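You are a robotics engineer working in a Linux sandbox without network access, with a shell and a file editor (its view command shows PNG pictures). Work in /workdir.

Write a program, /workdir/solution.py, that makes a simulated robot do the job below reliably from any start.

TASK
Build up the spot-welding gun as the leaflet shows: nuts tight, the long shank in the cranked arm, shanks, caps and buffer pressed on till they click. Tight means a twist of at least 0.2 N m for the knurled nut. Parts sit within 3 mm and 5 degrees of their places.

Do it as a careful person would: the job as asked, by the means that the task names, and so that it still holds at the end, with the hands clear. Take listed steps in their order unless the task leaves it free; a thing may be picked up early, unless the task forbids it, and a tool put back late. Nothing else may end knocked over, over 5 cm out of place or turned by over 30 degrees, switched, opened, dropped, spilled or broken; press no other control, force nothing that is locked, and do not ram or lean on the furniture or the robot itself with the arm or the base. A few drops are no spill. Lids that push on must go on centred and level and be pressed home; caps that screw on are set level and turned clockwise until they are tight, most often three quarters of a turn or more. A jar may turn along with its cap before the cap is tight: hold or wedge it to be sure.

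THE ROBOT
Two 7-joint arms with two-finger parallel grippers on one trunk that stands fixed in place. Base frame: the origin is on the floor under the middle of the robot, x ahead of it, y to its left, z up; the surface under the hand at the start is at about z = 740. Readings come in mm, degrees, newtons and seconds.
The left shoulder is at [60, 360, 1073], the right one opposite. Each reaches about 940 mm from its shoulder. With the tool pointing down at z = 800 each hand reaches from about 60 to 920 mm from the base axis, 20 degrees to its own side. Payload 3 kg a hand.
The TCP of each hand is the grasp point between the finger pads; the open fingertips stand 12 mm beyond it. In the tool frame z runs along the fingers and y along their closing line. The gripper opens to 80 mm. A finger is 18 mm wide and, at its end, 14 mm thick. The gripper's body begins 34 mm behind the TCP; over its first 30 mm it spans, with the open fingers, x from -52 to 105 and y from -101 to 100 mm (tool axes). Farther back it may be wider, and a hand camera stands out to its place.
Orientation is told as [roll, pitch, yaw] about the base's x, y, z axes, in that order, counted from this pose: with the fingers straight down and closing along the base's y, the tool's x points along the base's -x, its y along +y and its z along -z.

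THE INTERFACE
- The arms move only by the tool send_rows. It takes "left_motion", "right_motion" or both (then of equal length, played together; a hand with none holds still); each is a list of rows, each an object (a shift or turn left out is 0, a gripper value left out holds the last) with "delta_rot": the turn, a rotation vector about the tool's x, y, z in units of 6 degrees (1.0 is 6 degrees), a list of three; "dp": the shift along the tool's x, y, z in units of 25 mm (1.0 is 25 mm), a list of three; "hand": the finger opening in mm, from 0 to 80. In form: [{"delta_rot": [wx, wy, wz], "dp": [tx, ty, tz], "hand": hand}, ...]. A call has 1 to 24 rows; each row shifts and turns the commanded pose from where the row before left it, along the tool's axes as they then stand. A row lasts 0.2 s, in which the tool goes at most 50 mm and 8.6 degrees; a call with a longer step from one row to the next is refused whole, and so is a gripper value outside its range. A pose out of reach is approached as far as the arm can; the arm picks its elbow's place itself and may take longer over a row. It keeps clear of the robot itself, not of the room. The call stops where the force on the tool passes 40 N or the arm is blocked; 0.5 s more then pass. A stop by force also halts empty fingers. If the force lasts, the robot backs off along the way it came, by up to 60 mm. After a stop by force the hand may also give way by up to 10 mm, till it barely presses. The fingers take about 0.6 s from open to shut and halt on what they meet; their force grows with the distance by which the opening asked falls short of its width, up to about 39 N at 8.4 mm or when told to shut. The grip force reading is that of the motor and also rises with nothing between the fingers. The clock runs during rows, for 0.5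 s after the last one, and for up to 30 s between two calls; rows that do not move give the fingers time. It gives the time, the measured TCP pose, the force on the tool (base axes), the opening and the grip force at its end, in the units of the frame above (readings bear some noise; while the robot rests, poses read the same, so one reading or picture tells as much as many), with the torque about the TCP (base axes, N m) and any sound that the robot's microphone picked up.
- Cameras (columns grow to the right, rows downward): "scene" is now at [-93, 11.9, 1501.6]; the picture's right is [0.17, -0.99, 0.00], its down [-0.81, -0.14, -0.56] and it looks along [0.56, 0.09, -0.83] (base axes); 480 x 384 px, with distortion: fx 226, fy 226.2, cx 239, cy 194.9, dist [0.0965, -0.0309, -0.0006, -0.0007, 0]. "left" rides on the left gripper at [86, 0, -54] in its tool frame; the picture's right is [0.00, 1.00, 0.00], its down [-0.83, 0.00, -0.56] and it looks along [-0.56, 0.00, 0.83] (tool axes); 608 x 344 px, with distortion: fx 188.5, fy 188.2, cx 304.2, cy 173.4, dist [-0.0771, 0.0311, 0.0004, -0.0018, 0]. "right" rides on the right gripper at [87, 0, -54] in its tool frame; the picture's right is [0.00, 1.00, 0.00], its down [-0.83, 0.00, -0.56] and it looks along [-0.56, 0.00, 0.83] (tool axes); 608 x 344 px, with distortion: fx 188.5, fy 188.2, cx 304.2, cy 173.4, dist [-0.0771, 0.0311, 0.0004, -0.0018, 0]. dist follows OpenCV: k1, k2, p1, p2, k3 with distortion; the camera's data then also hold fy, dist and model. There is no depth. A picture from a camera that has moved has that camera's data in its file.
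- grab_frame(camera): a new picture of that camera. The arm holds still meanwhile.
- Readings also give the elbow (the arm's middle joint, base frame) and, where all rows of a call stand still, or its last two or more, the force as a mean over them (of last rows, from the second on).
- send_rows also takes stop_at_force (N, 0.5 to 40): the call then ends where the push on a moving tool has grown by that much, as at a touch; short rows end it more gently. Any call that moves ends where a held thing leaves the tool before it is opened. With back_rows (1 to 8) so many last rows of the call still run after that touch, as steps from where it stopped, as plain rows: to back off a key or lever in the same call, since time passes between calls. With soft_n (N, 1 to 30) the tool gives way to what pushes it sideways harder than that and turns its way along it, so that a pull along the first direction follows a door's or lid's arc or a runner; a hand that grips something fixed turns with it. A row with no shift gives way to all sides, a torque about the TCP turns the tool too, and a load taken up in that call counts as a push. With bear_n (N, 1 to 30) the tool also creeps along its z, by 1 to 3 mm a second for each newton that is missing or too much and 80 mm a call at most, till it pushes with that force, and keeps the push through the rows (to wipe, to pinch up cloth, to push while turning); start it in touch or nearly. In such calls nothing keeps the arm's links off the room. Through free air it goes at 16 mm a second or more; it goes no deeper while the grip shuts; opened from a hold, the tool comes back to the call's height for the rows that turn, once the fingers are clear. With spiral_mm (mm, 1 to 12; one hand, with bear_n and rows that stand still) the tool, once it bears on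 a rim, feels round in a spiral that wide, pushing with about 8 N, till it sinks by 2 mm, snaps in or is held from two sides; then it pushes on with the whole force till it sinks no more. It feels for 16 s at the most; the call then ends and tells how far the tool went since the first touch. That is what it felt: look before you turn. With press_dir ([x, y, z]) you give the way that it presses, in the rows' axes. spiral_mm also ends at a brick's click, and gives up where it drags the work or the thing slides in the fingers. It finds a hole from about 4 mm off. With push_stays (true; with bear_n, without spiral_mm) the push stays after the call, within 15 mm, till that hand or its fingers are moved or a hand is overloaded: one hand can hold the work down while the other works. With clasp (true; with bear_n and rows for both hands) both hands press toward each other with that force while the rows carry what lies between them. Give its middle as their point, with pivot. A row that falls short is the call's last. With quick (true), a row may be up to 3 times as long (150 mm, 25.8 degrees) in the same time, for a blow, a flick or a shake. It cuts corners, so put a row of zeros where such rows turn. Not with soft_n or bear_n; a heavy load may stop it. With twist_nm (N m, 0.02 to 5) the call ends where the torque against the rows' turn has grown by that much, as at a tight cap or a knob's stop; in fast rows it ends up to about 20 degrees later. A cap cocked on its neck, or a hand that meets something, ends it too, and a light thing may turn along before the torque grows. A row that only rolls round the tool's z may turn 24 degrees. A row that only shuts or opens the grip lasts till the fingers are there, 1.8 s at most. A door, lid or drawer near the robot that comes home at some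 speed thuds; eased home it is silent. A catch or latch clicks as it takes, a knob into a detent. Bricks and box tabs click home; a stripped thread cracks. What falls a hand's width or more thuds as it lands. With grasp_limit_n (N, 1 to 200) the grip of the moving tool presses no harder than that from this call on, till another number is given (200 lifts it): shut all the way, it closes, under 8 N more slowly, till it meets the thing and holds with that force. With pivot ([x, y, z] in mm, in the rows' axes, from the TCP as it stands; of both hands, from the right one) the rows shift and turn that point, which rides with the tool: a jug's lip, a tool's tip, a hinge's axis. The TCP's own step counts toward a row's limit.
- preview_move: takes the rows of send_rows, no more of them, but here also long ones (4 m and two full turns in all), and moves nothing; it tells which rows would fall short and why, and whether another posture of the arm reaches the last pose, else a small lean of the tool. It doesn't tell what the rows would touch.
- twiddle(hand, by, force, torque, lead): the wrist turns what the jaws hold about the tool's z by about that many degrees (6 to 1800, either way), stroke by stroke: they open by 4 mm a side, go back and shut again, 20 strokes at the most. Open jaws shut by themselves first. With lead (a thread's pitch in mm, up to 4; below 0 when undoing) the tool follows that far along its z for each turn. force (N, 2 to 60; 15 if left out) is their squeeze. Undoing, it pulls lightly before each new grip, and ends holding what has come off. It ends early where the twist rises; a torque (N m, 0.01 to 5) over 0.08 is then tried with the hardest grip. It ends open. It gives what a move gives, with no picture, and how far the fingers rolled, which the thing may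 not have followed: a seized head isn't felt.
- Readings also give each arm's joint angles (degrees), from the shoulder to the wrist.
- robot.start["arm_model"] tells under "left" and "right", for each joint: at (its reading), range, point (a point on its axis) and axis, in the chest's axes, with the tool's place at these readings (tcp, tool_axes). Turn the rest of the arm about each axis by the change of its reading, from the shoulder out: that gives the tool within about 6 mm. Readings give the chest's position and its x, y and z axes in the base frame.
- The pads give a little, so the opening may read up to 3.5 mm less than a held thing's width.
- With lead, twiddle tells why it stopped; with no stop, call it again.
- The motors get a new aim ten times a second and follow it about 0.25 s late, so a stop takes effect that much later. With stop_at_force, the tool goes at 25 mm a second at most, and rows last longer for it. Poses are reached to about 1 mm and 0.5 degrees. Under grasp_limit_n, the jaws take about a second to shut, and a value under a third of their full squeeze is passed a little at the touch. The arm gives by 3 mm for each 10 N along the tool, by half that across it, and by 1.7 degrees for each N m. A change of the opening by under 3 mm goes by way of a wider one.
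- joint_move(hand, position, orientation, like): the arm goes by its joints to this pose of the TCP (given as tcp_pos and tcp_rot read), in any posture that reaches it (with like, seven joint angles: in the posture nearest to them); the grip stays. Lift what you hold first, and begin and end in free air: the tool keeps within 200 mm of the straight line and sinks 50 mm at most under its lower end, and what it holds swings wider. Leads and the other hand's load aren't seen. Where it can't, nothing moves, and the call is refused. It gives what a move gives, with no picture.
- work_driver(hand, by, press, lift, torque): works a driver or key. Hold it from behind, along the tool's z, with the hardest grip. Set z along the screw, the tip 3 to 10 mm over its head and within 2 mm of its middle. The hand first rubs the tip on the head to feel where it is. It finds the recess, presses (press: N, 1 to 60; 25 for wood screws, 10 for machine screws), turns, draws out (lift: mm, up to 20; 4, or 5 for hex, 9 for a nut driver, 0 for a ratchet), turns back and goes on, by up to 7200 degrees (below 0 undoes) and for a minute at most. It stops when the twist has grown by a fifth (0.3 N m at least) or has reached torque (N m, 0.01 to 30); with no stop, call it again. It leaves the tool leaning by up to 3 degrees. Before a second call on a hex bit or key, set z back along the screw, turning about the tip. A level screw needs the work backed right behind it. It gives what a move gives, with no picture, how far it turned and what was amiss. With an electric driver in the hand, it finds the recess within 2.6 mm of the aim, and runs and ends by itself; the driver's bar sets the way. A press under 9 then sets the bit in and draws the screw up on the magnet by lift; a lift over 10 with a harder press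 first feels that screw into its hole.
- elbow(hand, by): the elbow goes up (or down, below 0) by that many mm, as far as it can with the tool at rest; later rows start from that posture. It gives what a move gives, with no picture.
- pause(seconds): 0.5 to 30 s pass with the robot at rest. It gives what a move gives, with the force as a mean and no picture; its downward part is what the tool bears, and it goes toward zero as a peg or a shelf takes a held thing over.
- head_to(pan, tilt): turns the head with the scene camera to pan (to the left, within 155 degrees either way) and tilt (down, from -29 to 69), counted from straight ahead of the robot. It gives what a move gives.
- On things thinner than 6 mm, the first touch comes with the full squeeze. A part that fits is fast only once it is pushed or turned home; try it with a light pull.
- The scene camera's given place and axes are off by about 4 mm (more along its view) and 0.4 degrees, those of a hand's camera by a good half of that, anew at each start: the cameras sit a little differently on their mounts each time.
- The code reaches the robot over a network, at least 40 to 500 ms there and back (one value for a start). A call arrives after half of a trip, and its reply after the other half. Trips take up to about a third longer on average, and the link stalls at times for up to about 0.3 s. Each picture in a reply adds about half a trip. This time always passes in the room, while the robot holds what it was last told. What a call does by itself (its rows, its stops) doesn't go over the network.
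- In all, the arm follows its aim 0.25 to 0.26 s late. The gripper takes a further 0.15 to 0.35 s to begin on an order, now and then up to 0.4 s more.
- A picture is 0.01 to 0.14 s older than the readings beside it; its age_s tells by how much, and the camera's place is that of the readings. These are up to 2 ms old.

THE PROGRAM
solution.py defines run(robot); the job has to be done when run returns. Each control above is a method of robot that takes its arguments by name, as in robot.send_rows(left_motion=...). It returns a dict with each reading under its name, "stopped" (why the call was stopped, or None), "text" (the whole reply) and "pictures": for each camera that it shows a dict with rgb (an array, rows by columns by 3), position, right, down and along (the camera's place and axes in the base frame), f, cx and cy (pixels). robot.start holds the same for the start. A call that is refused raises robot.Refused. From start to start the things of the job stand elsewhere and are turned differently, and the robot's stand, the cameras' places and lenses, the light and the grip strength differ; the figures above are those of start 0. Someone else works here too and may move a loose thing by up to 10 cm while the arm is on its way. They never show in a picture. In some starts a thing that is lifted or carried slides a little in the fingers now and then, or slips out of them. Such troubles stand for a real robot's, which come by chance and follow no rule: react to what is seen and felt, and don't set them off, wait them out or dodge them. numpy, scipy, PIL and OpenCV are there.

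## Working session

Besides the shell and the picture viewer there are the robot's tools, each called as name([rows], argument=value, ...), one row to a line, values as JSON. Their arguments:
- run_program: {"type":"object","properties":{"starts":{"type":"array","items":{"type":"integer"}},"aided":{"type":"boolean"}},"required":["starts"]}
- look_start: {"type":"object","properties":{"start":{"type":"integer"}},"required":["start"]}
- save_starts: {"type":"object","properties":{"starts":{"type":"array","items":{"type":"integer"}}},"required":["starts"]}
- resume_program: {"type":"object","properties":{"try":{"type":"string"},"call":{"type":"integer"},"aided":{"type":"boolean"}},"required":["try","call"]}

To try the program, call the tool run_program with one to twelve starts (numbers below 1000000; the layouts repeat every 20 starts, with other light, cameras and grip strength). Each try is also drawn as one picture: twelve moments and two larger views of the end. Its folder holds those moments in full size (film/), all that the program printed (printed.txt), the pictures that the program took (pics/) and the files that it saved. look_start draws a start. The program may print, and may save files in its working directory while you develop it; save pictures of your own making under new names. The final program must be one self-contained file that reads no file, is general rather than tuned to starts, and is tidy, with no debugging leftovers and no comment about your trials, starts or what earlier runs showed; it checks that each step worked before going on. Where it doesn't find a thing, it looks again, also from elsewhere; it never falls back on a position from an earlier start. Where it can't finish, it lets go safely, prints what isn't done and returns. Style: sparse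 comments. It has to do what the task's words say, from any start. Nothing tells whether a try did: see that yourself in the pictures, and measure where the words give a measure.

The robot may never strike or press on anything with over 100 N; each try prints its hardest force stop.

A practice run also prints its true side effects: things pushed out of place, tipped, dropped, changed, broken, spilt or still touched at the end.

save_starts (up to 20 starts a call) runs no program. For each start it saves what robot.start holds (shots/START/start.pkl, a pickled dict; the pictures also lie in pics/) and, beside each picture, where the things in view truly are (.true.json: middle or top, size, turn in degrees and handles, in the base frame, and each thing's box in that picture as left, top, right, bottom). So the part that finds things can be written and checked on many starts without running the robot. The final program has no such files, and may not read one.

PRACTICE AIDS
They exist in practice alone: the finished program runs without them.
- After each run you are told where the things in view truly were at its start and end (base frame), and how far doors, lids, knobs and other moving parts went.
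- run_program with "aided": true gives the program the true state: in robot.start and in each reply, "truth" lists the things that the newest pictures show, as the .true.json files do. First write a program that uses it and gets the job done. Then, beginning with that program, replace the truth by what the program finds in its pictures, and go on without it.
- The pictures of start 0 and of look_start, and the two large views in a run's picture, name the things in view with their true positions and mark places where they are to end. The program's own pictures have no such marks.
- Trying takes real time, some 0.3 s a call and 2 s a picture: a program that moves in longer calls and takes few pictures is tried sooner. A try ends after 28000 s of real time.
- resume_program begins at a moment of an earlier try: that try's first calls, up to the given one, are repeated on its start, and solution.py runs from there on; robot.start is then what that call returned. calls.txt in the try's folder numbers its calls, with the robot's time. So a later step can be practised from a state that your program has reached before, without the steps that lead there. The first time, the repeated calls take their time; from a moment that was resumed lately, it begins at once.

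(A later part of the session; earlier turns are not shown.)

```bash
cd /workdir; ls; wc -l src/*.py solution.py; cat build.sh; cat x10.py; cat hook.py
```

```text
__pycache__
acc.py
acc2.py
ba.py
bak
build.sh
c1.py
c2.py
c3.py
cal0.pkl
ch.py
com.py
com2.py
dev.py
drops.py
dry.py
e1.py
e2.py
fake.py
fix.pkl
g1.py
g2.py
g3.py
g4.py
g5.py
hook.py
lay.py
lg.py
m.py
mc.py
mc0.txt
mc1.txt
o0
o0.old
o1
o1.old
pics
plan_view.py
plot.py
post.py
pr.py
prof.out
replay.out
replay.py
runs
rv.py
s1.py
s2.py
s3.pkl
s3.py
s4.py
s5.py
s6.py
shots
shunt.pkl
solution.py
sp.py
src
start0
sub.py
sv.py
t.py
tl.py
top.py
tr.py
up.py
v
x1.py
x10.py
x2.py
x3.py
x4.py
x5.py
x6.py
x7.py
x8.py
x9.py
xh.py
xlib.py
   262 src/a_geom.py
   114 src/b_model.py
   181 src/c_view.py
   224 src/d_arm.py
   507 src/e_plan.py
    42 src/f_move.py
   107 src/g_find.py
   256 src/h_parts.py
    54 src/k_steps.py
   168 src/m_job.py
   161 src/n_hands.py
   459 src/p_fit.py
  2653 solution.py
  5188 total
cat src/[a-y]_*.py > solution.py; [ "$1" = final ] || cat hook.py $1 >> solution.py; python -m py_compile solution.py && wc -l solution.py

LIMIT[0]=1550
INP=[0]
def _pb2(st,p,s):
    global CAP_DROOP
    INP[0]=p.name=='cap'; k=int(abs(st.robot.start['left_tcp_pos'][0])*10+abs(st.robot.start['right_tcp_pos'][1])*10)+2*(s.host!='straight arm')
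    CAP_DROOP=(0.9,1.5,2.1,2.7)[k%4]; INP[1:]=[st.bench.seat(s)]
wrap_(None,'pinch',_pb2,lambda *a:INP.__setitem__(0,0))
def _obs(tag):
    def f(o,c,a,*x):
        if INP[0]:
            ax=INP[1][:3,2]; side=np.cross(ax,Z); pic=tag=='lift' or x[0] in (4,200) or a.reply.get('heard')
            s='   . %s %s gap %.1f gf %.1f Fax %.1f Fz %.1f M %.2f roll %.1f z %.1f %s'%(tag,x[-1] if tag=='lift' else x[0],a.gap,a.reply[a.name+'_gripper_force'],(a.force-a.rest)@ax,(a.force-a.rest)[2],a.reply[a.name+'_moment']@side,np.degrees(np.arcsin(a.pose[2,1]*np.sign(a.pose[:3,1]@ax))),a.pose[2,3]-INP[1][2,3],a.reply.get('heard') or '')
            if pic: s+=' p%d'%a.look().number
            log(s)
    return f
wrap_(None,'lift_tip',None,_obs('lift')); wrap_(Arm,'squeeze',None,_obs('sq'))
def _run(robot):
    station=Station(robot); station.survey()
    try:
        for k in (0,1,2,16,18,4,6,7,8,9,13,17,19): build(station,STEPS[k])
        log('STEP 21 end'); swing_crank(station); check_pin(station)
    except Unfinished as e: print(e); log(' !unfinished',e)

import pickle,time,traceback,sys
np.set_printoptions(precision=1,suppress=True,linewidth=170)
LOG=open('log.txt','w'); T0=time.time(); SP=[None]; ITEMS={}; QUIET=[0]
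def log(*a): print(*a,file=LOG,flush=True)
def r1(v): return str(np.round(np.asarray(v,float),1).tolist()).replace(', ',' ')
class Spy:
    def __init__(s,r): s.r=r; s.start=r.start; s.Refused=r.Refused; s.n=0; s.pics=0; s.clock=0; SP[0]=s
    def __getattr__(s,name):
        def f(**k):
            if s.clock>LIMIT[0]: raise TooLong()
            o=getattr(s.r,name)(**k); s.n+=1
            if name!='grab_frame':
                h=k.get('hand') or ('left' if 'left_motion' in k else 'right'); s.clock=o['clock']
                extra={a:str(b)[:200] for a,b in o.items() if not a.startswith(('left','right','chest','head','text','pictures','clock','stops so','truth','stopped in','arm_model')) and b}
                extra.update({a:str(b)[:200] for a,b in o.items() if a.startswith(('the left','the right')) and b})
                log(f"    [{s.n}] {h[0]} {name if name!='send_rows' else len(k[h+'_motion'])} {({a:b for a,b in k.items() if 'motion' not in a and a not in('hand','press_dir')}) or ''} t{o['clock']} {o[h+'_tcp_pos']} r{o[h+'_tcp_rot']} F{o[h+'_force']} M{o[h+'_moment']} gap {o[h+'_finger_gap']} gf {o[h+'_gripper_force']} q{[round(q) for q in o[h+'_joint angles']]} {extra or ''}".replace(', ',' '))
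            else: s.last=o['pictures'][k['camera']]; s.truth=o.get('truth') or []; s.truth=s.truth.get('things',[]) if isinstance(s.truth,dict) else s.truth
            if name=='grab_frame' and k['camera']=='scene': pickle.dump(s.last,open(f'scene{s.n}.pkl','wb'))
            return o
        return f
_look=Arm.look
def look(self):
    v=_look(self); r=self.robot; r.pics+=1; v.number=r.pics; log(f'    [{r.n}] pic {r.pics} {self.name}')
    pic=dict(r.last); pic['rgb']=cv2.imencode('.jpg',np.asarray(pic['rgb'],np.uint8),[1,97,cv2.IMWRITE_JPEG_SAMPLING_FACTOR,cv2.IMWRITE_JPEG_SAMPLING_FACTOR_444])[1]
    b=ST[0].bench
    pickle.dump(dict(truth=r.truth,pic=pic,arm=self.name,tool=v.tool,gap=self.gap,mount=self.mount,bias=self.bias.copy(),balance=self.balance,bench=state(ST[0]) if b.outline else None),open(f'p{r.pics:03d}.pkl','wb'))
    return v
Arm.look=look
ST=[None]
def state(st): return dict(gun=st.bench.gun,tray=st.bench.tray,leaflet=st.bench.leaflet,outline=st.bench.outline.points,parts=[(p.name,p.pose,0,p.step is not None) for p in st.bench.parts],arms={a.name:(a.mount,a.bias,a.balance) for a in st.arms},load={a.name:(a.load.part.name,a.load.held) for a in st.arms if a.load})
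def wrap_(owner,name,before=None,after=None,quiet=False):
    f=getattr(owner,name) if owner else globals()[name]
    def g(*a,**k):
        c=before(*a,**k) if before else None
        QUIET[0]+=quiet
        try: o=f(*a,**k)
        finally: QUIET[0]-=quiet
        if after: after(o,c,*a,**k)
        return o
    if owner: setattr(owner,name,g)
    else: globals()[name]=g
def desc(g): return '%s%d/%d y%d'%(g.arm.name[0].upper(),np.degrees(np.arcsin(g.tool[2,0])),np.degrees(np.arcsin(g.tool[2,1])),heading(g.tool[:3,1])-90)
def tru(name,T):
    c=apply(T,SHAPES[name].centre); w=name.split()
    ts=[t for t in getattr(SP[0],'truth',[]) if 'centre' in t and all(x in t['name'].split() for x in w)]
    if not ts: return ''
    t=min(ts,key=lambda t:norm(t['centre']-c)); return ' <T%s t%d%s>'%(r1(t['centre']-c),t.get('tilt',0),'' if name in ROUND else ' y%.0f'%wrap(t['yaw']-heading(T[:3,0]),180))
def pd(p): return '%s %s t%d'%(p.name,r1(p.centre),angle_between(p.pose[:3,2],Z))+tru(p.name,p.pose)
def keep(views,name,T):
    for v in views: ITEMS.setdefault(v.number,[]).append((name,T,v.T))
    pickle.dump(ITEMS,open('items.pkl','wb'))
def _sv(o,c,st): pickle.dump(state(st),open('survey.pkl','wb')); log('SURVEY gun',r1(st.bench.gun[:3,3]),'missing',st.missing(),'cpu',round(time.process_time()))
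wrap_(Station,'survey',lambda st:ST.__setitem__(0,st),_sv,True)
wrap_(None,'build',lambda st,s:log(f'STEP {[x is s for x in STEPS].index(True)} {s.name} t{SP[0].clock} pic{SP[0].pics}'))
wrap_(None,'choose',lambda *a:time.process_time(),lambda o,c,*a:a[2] and log(' choose %.1f'%o[0],o[1] and o[1][0],o[1] and (desc(o[1][1])+' '+pd(o[1][1].part) if o[1][0]!='drag' else '%s %s %s '%(o[1][2].name,r1(o[1][4][:2]),o[1][5])+pd(o[1][1])),'%.0fs'%(time.process_time()-c)))
def _rf(o,c,views,name,T,doubt):
    if not QUIET[0]: keep(views,name,o[0]); log('  %s p%d q%.2f off'%(sys._getframe(2).f_code.co_name,views[0].number,o[1]),r1(apply(o[0],SHAPES[name].centre)-apply(T,SHAPES[name].centre)),'%.1f'%rotvec(o[0]@inv(T))[2],tru(name,o[0]))
wrap_(None,'refined',None,_rf)
wrap_(Station,'review',lambda st,*a:list(st.bench.parts),lambda o,c,st,views,*a:log(' !review',len(views),'last p%d'%(views[-1].number if views else 0),'forgot',[pd(p) for p in c if p not in st.bench.parts],'found',[pd(p) for p in st.bench.parts if p not in c],'missing',st.missing()),True)
wrap_(Station,'search',lambda st,n,p:log(' !search',n,r1(p)))
wrap_(Station,'travel',None,lambda o,c,st,a,g,*x:o or log(' !travel failed',a.name,r1(g[:3,3]),r1(a.pose[:3,3]),a.reply['stopped']))
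def _rg(o,c,st,vs,name):
    if name!='gun' and vs:
        v=vs[-1]; hp=st.bench.fitted(name).pose; h=inv(st.bench.gun)@hp; keep([v],name,hp)
        log('  register p%d'%v.number,'host %s %.1f'%(r1(h[:3,3]),heading(h[:3,0])),tru(name,hp))
wrap_(Station,'register',None,_rg)
wrap_(Station,'unwind',lambda st,a:log(' !unwind',a.name,r1(a.joints)))
def _ch(o,c,st,v,g):
    d=inv(c)@g.held; keep([v],g.part.name,v.tool@g.held); m=norm(apply(g.held,g.part.shape.centre)-apply(c,g.part.shape.centre))
    log(' !hold' if o<.45 or m>2.5 else '  hold','p%d'%v.number,'%.2f/%.2f'%(o,g.quality),r1(apply(g.held,g.part.shape.centre)-apply(c,g.part.shape.centre)),r1(rotvec(g.held@inv(c))),tru(g.part.name,v.tool@g.held))
wrap_(None,'check_hold',lambda st,v,g:g.held,_ch)
wrap_(None,'take',None,lambda o,c,st,g:log('  take gap %.1f/%.1f q%.2f'%(g.arm.gap,g.width,g.quality),tru(g.part.name,g.part.pose)) if o else log(' !take failed'))
wrap_(None,'bring',None,lambda o,c,st,a,s:o[0] is None and log(' !bring failed gap',a.gap))
def _po(o,c,a,s,pose,drop,firm):
    e=(inv(pose)@a.pose@a.load.held)[:3,3]
    log('  push' if o and not PECK else ' !push' if o else ' !push failed','calls',SP[0].n-c,'at',r1(e),'drop',drop,'misses',' '.join(PECK),a.sounds,'pitch %.0f'%angle_between(a.pose[:3,2],-Z)); PECK.clear(); POSE[0]=None
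PECK=[]; POSE=[None]
def _pb(a,s,pose,*x): POSE[0]=pose; return SP[0].n
wrap_(None,'push_on',_pb,_po)
wrap_(None,'next_spot',None,lambda o,c,centre,m:PECK.append(r1(m[-1])))
def _in(o,c,a,*offs):
    if POSE[0] is not None and a.load: log('    . at',r1((inv(POSE[0])@a.pose@a.load.held)[:3,3]),'F',r1(o@POSE[0][:3,:3]),a.sounds or '')
REST=[0]
wrap_(Arm,'inch',None,_in)
def _hs(o,c,views,shape,seat,top):
    name=next(n for n in SHAPES if SHAPES[n] is shape)
    if not QUIET[0]: keep(views,name,o[1]); log('  seen' if len(views)==1 else ' !seen',[v.number for v in views],'h%.1f q%.2f'%((inv(seat)@o[1])[2,3],o[0]),tru(name,seat))
wrap_(None,'height_seen',None,_hs)
wrap_(None,'lies_true',lambda *a:SP[0].n,lambda o,c,st,a,s,p:log(' !not true' if not o else '  true',r1((inv(st.bench.seat(s))@a.load.part.pose)[:3,3])) if not o or swings_away(s) else 0)
wrap_(None,'press_down',None,lambda o,c,st,p,f:log(' !press',p.name,st.sounds))
GAPS=[]
wrap_(Arm,'squeeze',None,lambda o,c,a,f,*x:GAPS.append('%d:%.1f%s'%(f,a.gap,a.reply.get('heard') and '*' or '')))
wrap_(None,'pinch',lambda *a:GAPS.clear(),lambda o,c,st,p,s:log('  pinch' if o else ' !pinch failed',' '.join(GAPS),st.sounds))
wrap_(None,'lift_tip',None,lambda o,c,a,s,b,h:GAPS.append('^%.1f%s'%(h,a.reply.get('heard') and '*' or '')))
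wrap_(None,'hub_error',None,lambda o,c,st,v:log('  hub p%d'%v.number,r1((inv(o[0])@st.bench.fitted('cranked arm').pose)[:2,3]),'%.1f'%heading((inv(o[0])@st.bench.fitted('cranked arm').pose)[:3,0])))
wrap_(None,'weighs_too_much',None,lambda o,c,a:o and log(' !heavy',a.force))
LIMIT=[3000]
class TooLong(Exception): pass
wrap_(None,'slide',None,lambda o,c,a,m,p:log('  slid',r1(o),'of',r1(m)))
wrap_(None,'check_pin',lambda st:log('STEP 20 check'))
wrap_(Arm,'raise_elbow',lambda a:log('  elbow sag %.0f'%a.elbow_sag))
wrap_(None,'swing_crank',lambda st:SP[0].n,lambda o,c,st:log('  swing calls',SP[0].n-c))
wrap_(None,'make_fast',None,lambda o,c,st,a,p,s:log('  fast' if o else ' !not fast',st.sounds))
TURN=[]
def _rt(o,c,a,yaw,pace=23,**k):
    if k: TURN.append('%d%s'%(c-a.polar(a.pose)[2],('' if o else '*')+('' if pace>3 else '#%.2f'%a.reply[a.name+'_moment'][2])))
wrap_(None,'roll_to',lambda a,*x,**k:a.polar(a.aim)[2],_rt)
wrap_(None,'tighten',lambda *a:TURN.clear(),lambda o,c,*a:log('  tighten' if o else ' !tighten failed',o and o.name,sum(int(t.split('*')[0].split('#')[0]) for t in TURN),' '.join(TURN[-4:]),len(TURN)))
wrap_(None,'set_down',lambda *a:log(' !set_down'))
_run=run
def run(robot):
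    r=Spy(robot)
    try: _run(r)
    except TooLong: log(' !TOO LONG'); print('too long')
    except Exception: log(traceback.format_exc()); print(traceback.format_exc()[-600:])
    log(*s)
```

```bash
cd /workdir; export OMP_NUM_THREADS=1 PYTHONPATH=.:$PYTHONPATH; (timeout 560 python fake.py 3 > /tmp/f3.txt 2>&1 &) ; (timeout 560 python dry.py 0 3 5 8 9 11 17 19 > /tmp/dry.txt 2>&1 &) ; cat src/p_fit.py
```

```text
# ---------------------------------------------------------------- fitting the parts

PITCH = 1.25
THREAD = 7.6
RUN_IN = 9
PINCH_FORCES = (6, 9, 12, 15, 18)
CAP_DROOP = 1.6


def bring(station, arm, step):
    """Carries the held part to just before its seat. Gives its pose when seated and how far over that to let go."""
    grip, bench = arm.load, station.bench
    for _ in range(3):
        target = bench.seat(step)
        around = bench.obstacles(target[:3, 3], 330, grip.part)
        _, pose, drop = least(best_way_in(grip, target, around), (99, *best_way_in(grip, target, around, 2)[1:]))
        if pose is None:
            break
        spin, entry = inv(target) @ pose, shift(0, 0, step.gates[0] + RUN_IN)
        planned = pose @ entry @ inv(grip.held)
        aside = 14 * planned[:3, 0] * (1, 1, 0) * (step.fixing == 'screw')
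        if not station.travel(arm, shift(aside + 15 * Z) @ planned):
            break
        view = arm.look()
        grip.part.pose = view.tool @ grip.held
        station.register([view], step.host)
        if check_hold(station, view, grip) < 0.45 and step.name not in ROUND or step.name == 'shunt' and grip.quality < 0.5:
            arm.mishaps.append(pose @ inv(grip.held))
            break
        pose = bench.seat(step) @ spin
        before = pose @ entry @ inv(grip.held)
        if norm(rotvec(inv(planned) @ before)) < 4:
            arm.line(shift(aside + 12 * Z) @ before)
            if arm.feel(-12 * Z) > 2 or aside.any() and arm.feel(-aside, pace=5) > 2:
                break
            arm.settle(before, 0.7, grip.held[:3, 3], pose[:3, 2])
            return pose, drop
    return None, 0


def next_spot(centre, misses):
    """The likeliest place of a hole that was expected at the centre."""
    spots = centre + level_grid(-3.5, 3.5, -3.5, 3.5, 0, 0.5)[..., :2].reshape(-1, 2)
    odds = np.exp(-0.5 * (norm(spots - centre) / 1.6) ** 2)
    for miss in misses:
        odds *= 1 - 0.9 * np.exp(-(norm(spots - miss) / 1.1) ** 4)
    return spots[odds.argmax()]


def swings_away(step):
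    return step.name in ELECTRODE and step.host == 'cranked arm'


def push_on(arm, step, pose, drop, firmness):
    """Slides the held part onto its seat in short steps. It gives way sideways, and tries other spots where it sticks."""
    axes, held, heard = pose[:3, :3], arm.load.held, len(arm.sounds)
    home = THREAD if step.fixing == 'screw' else drop
    # A long part tips in the fingers when it is forced.
    gentle, leeway = firmness * np.clip(170 / SHAPES[step.name].radius, 1.7, 5), 6
    if swings_away(step):
        gentle, leeway = 3, 14
    gates, misses, pressed, landed = [home, *step.gates], [], 0, 0
    centre = spot = np.zeros(2)
    arm.tare()
    for _ in range(160):
        place, force = (inv(pose) @ arm.pose @ held)[:3, 3], (arm.force - arm.rest) @ axes
        height, push, clicked = place[2], force[2], 'snap' in arm.sounds[heard:]
        ahead = min([max(height - gate - 3, 0) for gate in gates if height > gate - 3] + [6])
        pressed = pressed + push / (10 if ahead else gentle) if push > (10 if ahead else gentle) else 0
        if arm.lost_load or clicked or height < (home + 0.7 if drop else home - leeway) or len(misses) > 8:
            break
        if misses and height < gates[-1] - 4:
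            centre, misses = spot, []
        if height < step.gates[-1] - 3:
            if step.name in ELECTRODE:
                landed = landed + push / 3 if push > 2.4 + 0.3 * norm(force[:2]) else 0
            if landed > 1.7 or push > (3.5 if height < home + 2.5 and step.fixing != 'click' else 11):
                break
        elif pressed > 2:
            misses.append(place[:2])
            gates.append(height)
            spot = next_spot(centre, misses)
            arm.inch(axes @ (0, 0, 2.5 + push / 3.3), axes @ (*np.clip(spot - place[:2], -1.8, 1.8), 0))
            continue
        if norm(force[:2]) > 1.6:
            spot = place[:2] + 0.18 * force[:2]
        pace = 0 if landed else 0.9 if push > gentle or step.name in ELECTRODE and height < 4 else max(ahead, 1.3)
        arm.inch(axes @ (*np.clip(0.55 * (spot - place[:2]), -1.5, 1.5), -pace))
    if arm.lost_load or not (clicked or home - leeway < height < min(home + leeway - 1.5, step.gates[-1] - 3)):
        return False
    arm.ease(2 if step.fixing == 'click' else 4)
    return True


def lies_true(station, arm, step, pose):
    """Looks, before letting go, whether a long part has tipped, or the cranked arm has only been pushed aside."""
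    grip = arm.load
    if swings_away(step) and station.clicks < 1:
        view = arm.look()
        grip.part.pose = view.tool @ grip.held
        station.register([view], step.host)
        return (inv(station.bench.seat(step)) @ grip.part.pose)[2, 3] < step.gates[0] - 2.2
    if step.name not in HEAVY:
        return True
    share = check_hold(station, arm.look(), grip)
    off = inv(pose) @ grip.part.pose
    return off[2, 3] < 4 and angle_between(off[:3, 2], Z) < 5 and (share > 0.88 or step.name != 'shunt')


def best_hand(station, tools, width, slack, without=None):
    """The arm, pose and opening that suit best of the given (cost, pose) pairs."""
    around = station.bench.obstacles(tools[0][1][:3, 3], 300, without)
    options = []
    for cost, tool in tools:
        room, opening = room_cost(around, BENCH_LEVEL, tool, width, slack)
        options += [(cost + room + effort(arm, tool) + arm.awkwardness(tool) + arm.parked, arm, tool, opening) for arm in station.arms]
    return (cheapest(options) + [(np.inf, None, None, None)])[0][1:]


def press_down(station, part, force):
    """Presses on the top of an upright part with a shut fingertip."""
    top = apply(part.pose, (0, 0, part.shape.points[:, 2].max()))
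    tools = [(0, tool_pose(top + 8 * Z, yaw) @ shift(0, -7, -12)) for yaw in range(0, 360, 30)]
    arm, tool, _ = best_hand(station, tools, 0, (0,))
    if arm and station.travel(arm, shift(0, 0, 30) @ tool, 0):
        if come_down(arm, tool):
            arm.tare()
            arm.press(-16 * Z, force)
        arm.nudge(30 * Z)


def lift_tip(arm, seat, back, height):
    """Rolls the pinching hand about the socket's back, so that the other finger lifts what it presses on."""
    arm.send([turned_about(arm.aim, apply(seat, back * Z), np.cross(seat[:3, 2], Z), np.degrees(height / arm.gap))] * 3)


def pinch(station, part, step):
    """Squeezes a shank or cap home against the back of its socket, so that the gun's arm bears no load. A joint that has
    popped loose sags, and clicks again as it is lifted straight. Tells whether the part was there."""
    bench = station.bench
    back = (inv(step.seat) @ SOCKETS[step.host])[2, 3] - 8.7
    width = part.shape.points[:, 2].max() - back - 0.7
    opening = min(width + 13, 80)

    def tools():
        seat = bench.seat(step)
        middle = apply(seat, (0, 0, back + width / 2 + 0.8))
        return [((pitch / 28) ** 2, tool_pose(middle, heading(seat[:3, 2]) + side, pitch) @ shift(0, 0, -6))
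                for side in (90, -90) for pitch in PITCHES[:7]]

    arm, tool, _ = best_hand(station, tools(), opening, (0,), part)
    if arm is None or not station.travel(arm, shift(0, 0, 35) @ tool, opening):
        return False
    station.register([arm.look()], step.host)
    tool, seat = min((T for _, T in tools()), key=lambda T: apart(T, tool)), bench.seat(step)
    there = come_down(arm, tool, 20)
    if there:
        arm.tare()
        heard = len(arm.sounds)
        arm.squeeze(4, width + 0.4)
        arm.ease(1.5)
        if part.name == 'cap' and not arm.sounds[heard:]:
            lift_tip(arm, seat, back, CAP_DROOP)
        for force in PINCH_FORCES:
            if there and not arm.sounds[heard:]:
                arm.squeeze(force)
                there = arm.gap > width - 4
        if there and not arm.sounds[heard:] and 'pop' in arm.sounds:
            arm.squeeze(6)
            for _ in range(9):
                if not arm.sounds[heard:]:
                    lift_tip(arm, seat, back, 0.65)
        arm.squeeze(FULL_GRIP, opening)
        arm.line(tool)
    arm.nudge(35 * Z)
    return there


def click_home(station, part, step):
    """Presses till this step has brought one more click than pops; a cap may knock its shank loose."""
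    for _ in range(6 if step.name in ELECTRODE else 3):
        if station.clicks > 0:
            break
        if step.name not in ELECTRODE:
            press_down(station, part, 14)
        elif not pinch(station, part, step):
            return False
    return station.clicks > 0


def hub_error(station, view):
    """Measures the cranked arm against the post in the same picture. Gives its seat there and how far it is off."""
    bench = station.bench
    crank, seat = bench.fitted('cranked arm'), bench.seat(MOUNTING['cranked arm'])
    view.expect(bench.things(crank))
    poses = [fit([view], crank.shape, crank.pose @ turn(Z, a), (2, 2, 0, 0, 0, 3), (7, 5, 3, 2, 1.5), about=crank.pose) for a in (0, -2.5, 2.5)]
    crank.pose = max(poses, key=lambda T: match([view], crank.shape, T))
    gun = fit([view.expect(bench.things()[1:])], GUN, bench.gun, (1, 1, 0, 0, 0, 0), (3, 2, 1.5, 1.5))
    seat = gun @ inv(bench.gun) @ seat
    return seat, norm((seat - crank.pose)[:2, 3])


def centre_hub(station, within):
    """Centres the cranked arm's hole on the post, so that the bush finds room between the two."""
    crank = station.bench.fitted('cranked arm')

    def tools():
        return [(cost + abs(s - 40) / 8, tool_pose(apply(crank.pose, s * across(151) + 17 * Z), heading(crank.pose[:3, 0]) + yaw))
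                for s in (40, 44, 36) for cost, yaw in ((0, 151), (1, -29))]

    arm, tool, opening = best_hand(station, tools(), 33, (9, 6), crank)
    if arm is None or not station.travel(arm, shift(0, 0, 35) @ tool, opening):
        return
    if hub_error(station, arm.look())[1] > within:
        if come_down(arm, min((T for _, T in tools()), key=lambda T: apart(T, tool))):
            arm.grip(0)
            for _ in range(3):
                view = arm.look()
                seat, error = hub_error(station, view)
                if error < 0.7:
                    break
                held = inv(view.tool) @ crank.pose
                arm.settle(shift(1.5 * Z) @ seat @ inv(held), 0.5, held[:3, 3])
                arm.settle(seat @ inv(held), 0.5, held[:3, 3])
                crank.pose = seat
            arm.grip(opening)
        arm.nudge(35 * Z)


def swing_crank(station):
    """Brings the link hole over the cylinder's eye, by gently shutting the fingers on the arm's rod where that belongs."""
    bench = station.bench
    crank, eye = bench.fitted('cranked arm'), apply(bench.gun, (*LINK, 0))
    for attempt in range(4):
        station.register(station.look_round(apply(crank.pose, (-70, 35, 20)), 170, (40 * attempt,)), crank.name)
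        pivot = crank.pose[:3, 3]
        angle = wrap(heading(eye - pivot) - heading(apply(crank.pose, (*LINK, 0)) - pivot))
        if abs(angle) < 0.9:
            return
        goal = turned_about(crank.pose, pivot, Z, np.clip(angle, -6, 6))
        tools = [(0, tool_pose(apply(goal, (-148, 36, 18)), heading(goal[:3, 0]) + yaw)) for yaw in (0, 180)]
        arm, tool, opening = best_hand(station, tools, 16, (12 + 5.2 * min(abs(angle), 6),), crank)
        if arm and station.travel(arm, shift(0, 0, 30) @ tool, opening):
            if come_down(arm, tool):
                arm.squeeze(4)
                arm.squeeze(4)
                arm.squeeze(FULL_GRIP, opening)
                bench.move_host(crank, goal)
            arm.nudge(30 * Z)


def inspect(station, views, part, step, seat):
    """Checks that the part is on its seat; if not, it counts as loose again."""
    quality, pose = height_seen(views, part.shape, seat, step.gates[0])
    if gone_by(part, pose) > 2.5 or quality < 0.35:
        more = station.look_round(apply(seat, part.shape.centre), 130, (60, -60))
        views += [view.expect(station.bench.things(part)) for view in more]
        quality, pose = height_seen(views, part.shape, seat, step.gates[0])
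    if quality < 0.25:
        station.find_again(part)
    elif gone_by(part, pose) < 2.8:
        return True
    part.pose = pose
    return False


def widest_sweep(arm, around, top):
    """The tool's place for turning a nut with this top, and the yaws between which the open fingers have room."""
    yaws = arm.polar(shift(top))[1] - 45 * arm.side + np.arange(-140, 141, 5)
    best = None, [0]
    for bite in (9, 6.5, 4.5, 3.5):
        place = top + (12 - bite) * Z
        free = [around.clearance(hand_bulk(34), tool_pose(place, yaw)) > 1.3 and arm.strain(tool_pose(place, yaw)) < 1 for yaw in yaws]
        sweep = max(([yaws[i] for i in group] for ok, group in itertools.groupby(range(len(yaws)), free.__getitem__) if ok),
                    key=len, default=[])
        if len(sweep) > 1.5 * len(best[1]):
            best = place, sweep
    return best[0], best[1][-1], best[1][0]


def roll_to(arm, yaw, pace=23, **options):
    start, angle = arm.aim, arm.polar(arm.aim)[2] - yaw
    count = int(abs(angle) / pace) + 1
    return arm.send([start @ turn(Z, angle * (i + 1) / count) for i in range(count)], **options)


def tighten(station, nut, step):
    """Runs the nut down its stud stroke by stroke, and pulls it up with the full grip. Gives the arm that did it."""
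    bench = station.bench

    def top(turned):
        return apply(bench.seat(step), (0, 0, 14.6 + max(THREAD - turned / 360 * PITCH, 0)))

    around = bench.obstacles(top(0), 300, nut)
    arm = min(station.arms, key=lambda a: effort(a, tool_pose(top(2000), a.polar(shift(top(0)))[1])) + a.parked / 2)
    turned, twist_wanted = 360 / PITCH * np.clip(THREAD - (nut.pose - bench.seat(step))[2, 3], 0, THREAD), 0.28
    there = stiff = tight = False
    for _ in range(40):
        place, start, end = widest_sweep(arm, around, top(turned + 280))
        if place is None:
            break
        if not there or not end - 3 < arm.polar(arm.aim)[2] < start + 3:
            if not station.travel(arm, tool_pose(place + 22 * Z, start), 34):
                break
            if step.host != 'gun':
                station.register([arm.look()], step.host)
            place[:2], there = top(0)[:2], True
            arm.feel(place + Z - arm.aim[:3, 3])
            arm.settle(tool_pose(place + Z, start), 0.6)
        else:
            roll_to(arm, start)
            arm.line(tool_pose(place + Z, start))
        arm.send([arm.aim, shift(-Z) @ arm.aim], 0 if stiff else 19)
        if abs(arm.gap - 24.3) > 2.7:
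            break
        if stiff:
            tight, stiff = not roll_to(arm, max(end, start - 46), 2, twist_nm=twist_wanted), False
            twist_wanted = max(twist_wanted - 0.035, 0.21)
        else:
            stiff = not roll_to(arm, end, twist_nm=0.15)
            twist_wanted = twist_wanted if stiff else 0.28
        turned += start - arm.polar(arm.pose)[2]
        arm.send([arm.aim], 34)
        if tight:
            break
    arm.grip(34)
    arm.nudge(35 * Z)
    return arm if tight else None


def make_fast(station, arm, part, step):
    """Tightens or presses a part that is on its seat, and checks it."""
    if step.fixing == 'click':
        part.pose = station.bench.seat(step)
        fast = click_home(station, part, step)
    elif step.fixing == 'screw':
        fast = arm = tighten(station, part, step)
    if step.fixing and not fast:
        station.find_again(part)
        return False
    part.pose = station.bench.seat(step)
    if step.fixing == 'click' or inspect(station, [station.glance(arm, part)] if arm else [], part, step, part.pose):
        part.step = step
    return part.step is step


def fit_part(station, arm, step):
    grip = arm.load
    for firmness in (1,) if step.name in ('large bush', 'shunt') else (1, 2):
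        pose, drop = bring(station, arm, step)
        if pose is None:
            break
        if not push_on(arm, step, pose, drop, firmness) or not lies_true(station, arm, step, pose):
            arm.mishaps.append(pose @ inv(grip.held))
            if arm.lost_load:
                break
            way_out = max(step.gates[0] + RUN_IN - (inv(pose) @ arm.pose @ grip.held)[2, 3], 1)
            if arm.feel(way_out * pose[:3, 2], 14) < RUN_IN:
                continue
        let_go(arm)
        return make_fast(station, arm, grip.part, step)
    if still_held(station, arm):
        set_down(station, arm, station.bench.seat(step))
    return False


def on_seat(part, step, seat):
    """Whether a loose part has come to lie on its seat, or so near that it only has to be made fast."""
    *aside, height = apply(inv(seat), part.centre) - part.shape.centre
    slack = {None: 2.8, 'screw': THREAD + 3, 'click': step.gates[0] - 2}[step.fixing]
    facing = (inv(seat) @ part.pose).diagonal()
    return np.hypot(*aside) < 3 and -3 < height < slack and facing[2] > 0.99 and (part.name in ROUND or abs(facing[0]) > 0.997)


def clear_ground(station, step):
    """Moves away the loose parts that would come to lie under the part of this step."""
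    bench = station.bench
    coming, target = [(SHAPES[step.name], bench.seat(step))], bench.gun @ shift(0, 0, 100)
    for _ in range(5):
        under = [part for part in bench.loose() if part.name != step.name and bench.headroom(part, coming) < 4]
        _, grip = least((np.inf, None), *(plan_relay(bench, station.arms, p, grips(bench, station.arms, p), target) for p in under))
        if grip is None:
            break
        if take(station, grip):
            set_down(station, grip.arm, target)


def build(station, step):
    bench, stuck, tried = station.bench, 0, False
    bench.step = step
    station.sounds.clear()
    if step.name in HEAVY:
        clear_ground(station, step)
    for attempt in range(16):
        if step.name in ('small bush', 'pin'):
            swing_crank(station)
        if not bench.loose(step.name):
            station.search(step.name, bench.tray[:3, 3])
        target, parts = bench.seat(step), bench.loose(step.name)
        if not parts:
            raise Unfinished(f'the {step.name} is nowhere to be seen')
        there = [part for part in parts if on_seat(part, step, target)]
        if there and attempt % 4 < 3:
            if make_fast(station, None, there[0], step):
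                return
            continue
        cost, action = choose(bench, station.arms, [part for part in parts if part.strayed], target)
        if cost == np.inf:
            cost, action = choose(bench, station.arms, [part for part in parts if not part.strayed], target)
        if cost == np.inf:
            stuck += 1
            if stuck > 2:
                raise Unfinished(f'the hands cannot get at the {step.name}')
            station.find_again(parts[0])
        elif action[0] == 'drag':
            drag(station, *action[1:])
        elif action[0] == 'relay':
            if take(station, action[1]):
                set_down(station, action[1].arm, target)
        else:
            if step.name == 'large bush':
                centre_hub(station, 0.8 if tried else 1.3)
            tried = True
            if take(station, action[1]) and fit_part(station, action[1].arm, step):
                return
    raise Unfinished(f'the {step.name} would not go on')


def check_pin(station):
    """Work on the cranked arm can lift the link pin; if so, it is pressed down again."""
    pin = station.bench.fitted('pin')
    for _ in range(2):
        views = [view.expect(station.bench.things(pin)) for view in station.look_round(pin.centre, 130, (0, 60))]
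        seat = station.bench.seat(pin.step)
        pin.pose = height_seen(views, pin.shape, seat, 12)[1]
        if (pin.pose - seat)[2, 3] > 1.5:
            press_down(station, pin, 8)
        else:
            break


def run(robot):
    station, to_do = Station(robot), list(STEPS)
    try:
        station.survey()
        while to_do:
            build(station, to_do[0])
            to_do.pop(0)
        swing_crank(station)
        check_pin(station)
    except (Unfinished, robot.Refused) as trouble:
        print(f'Stopped: {trouble}. Not fitted: {", ".join(step.name for step in to_do)}.')
    for arm in station.arms:
        if arm.load:
            arm.feel((BENCH_LEVEL - arm.pose[2, 3]) * Z, 3)
            let_go(arm)
        station.park(arm)
```

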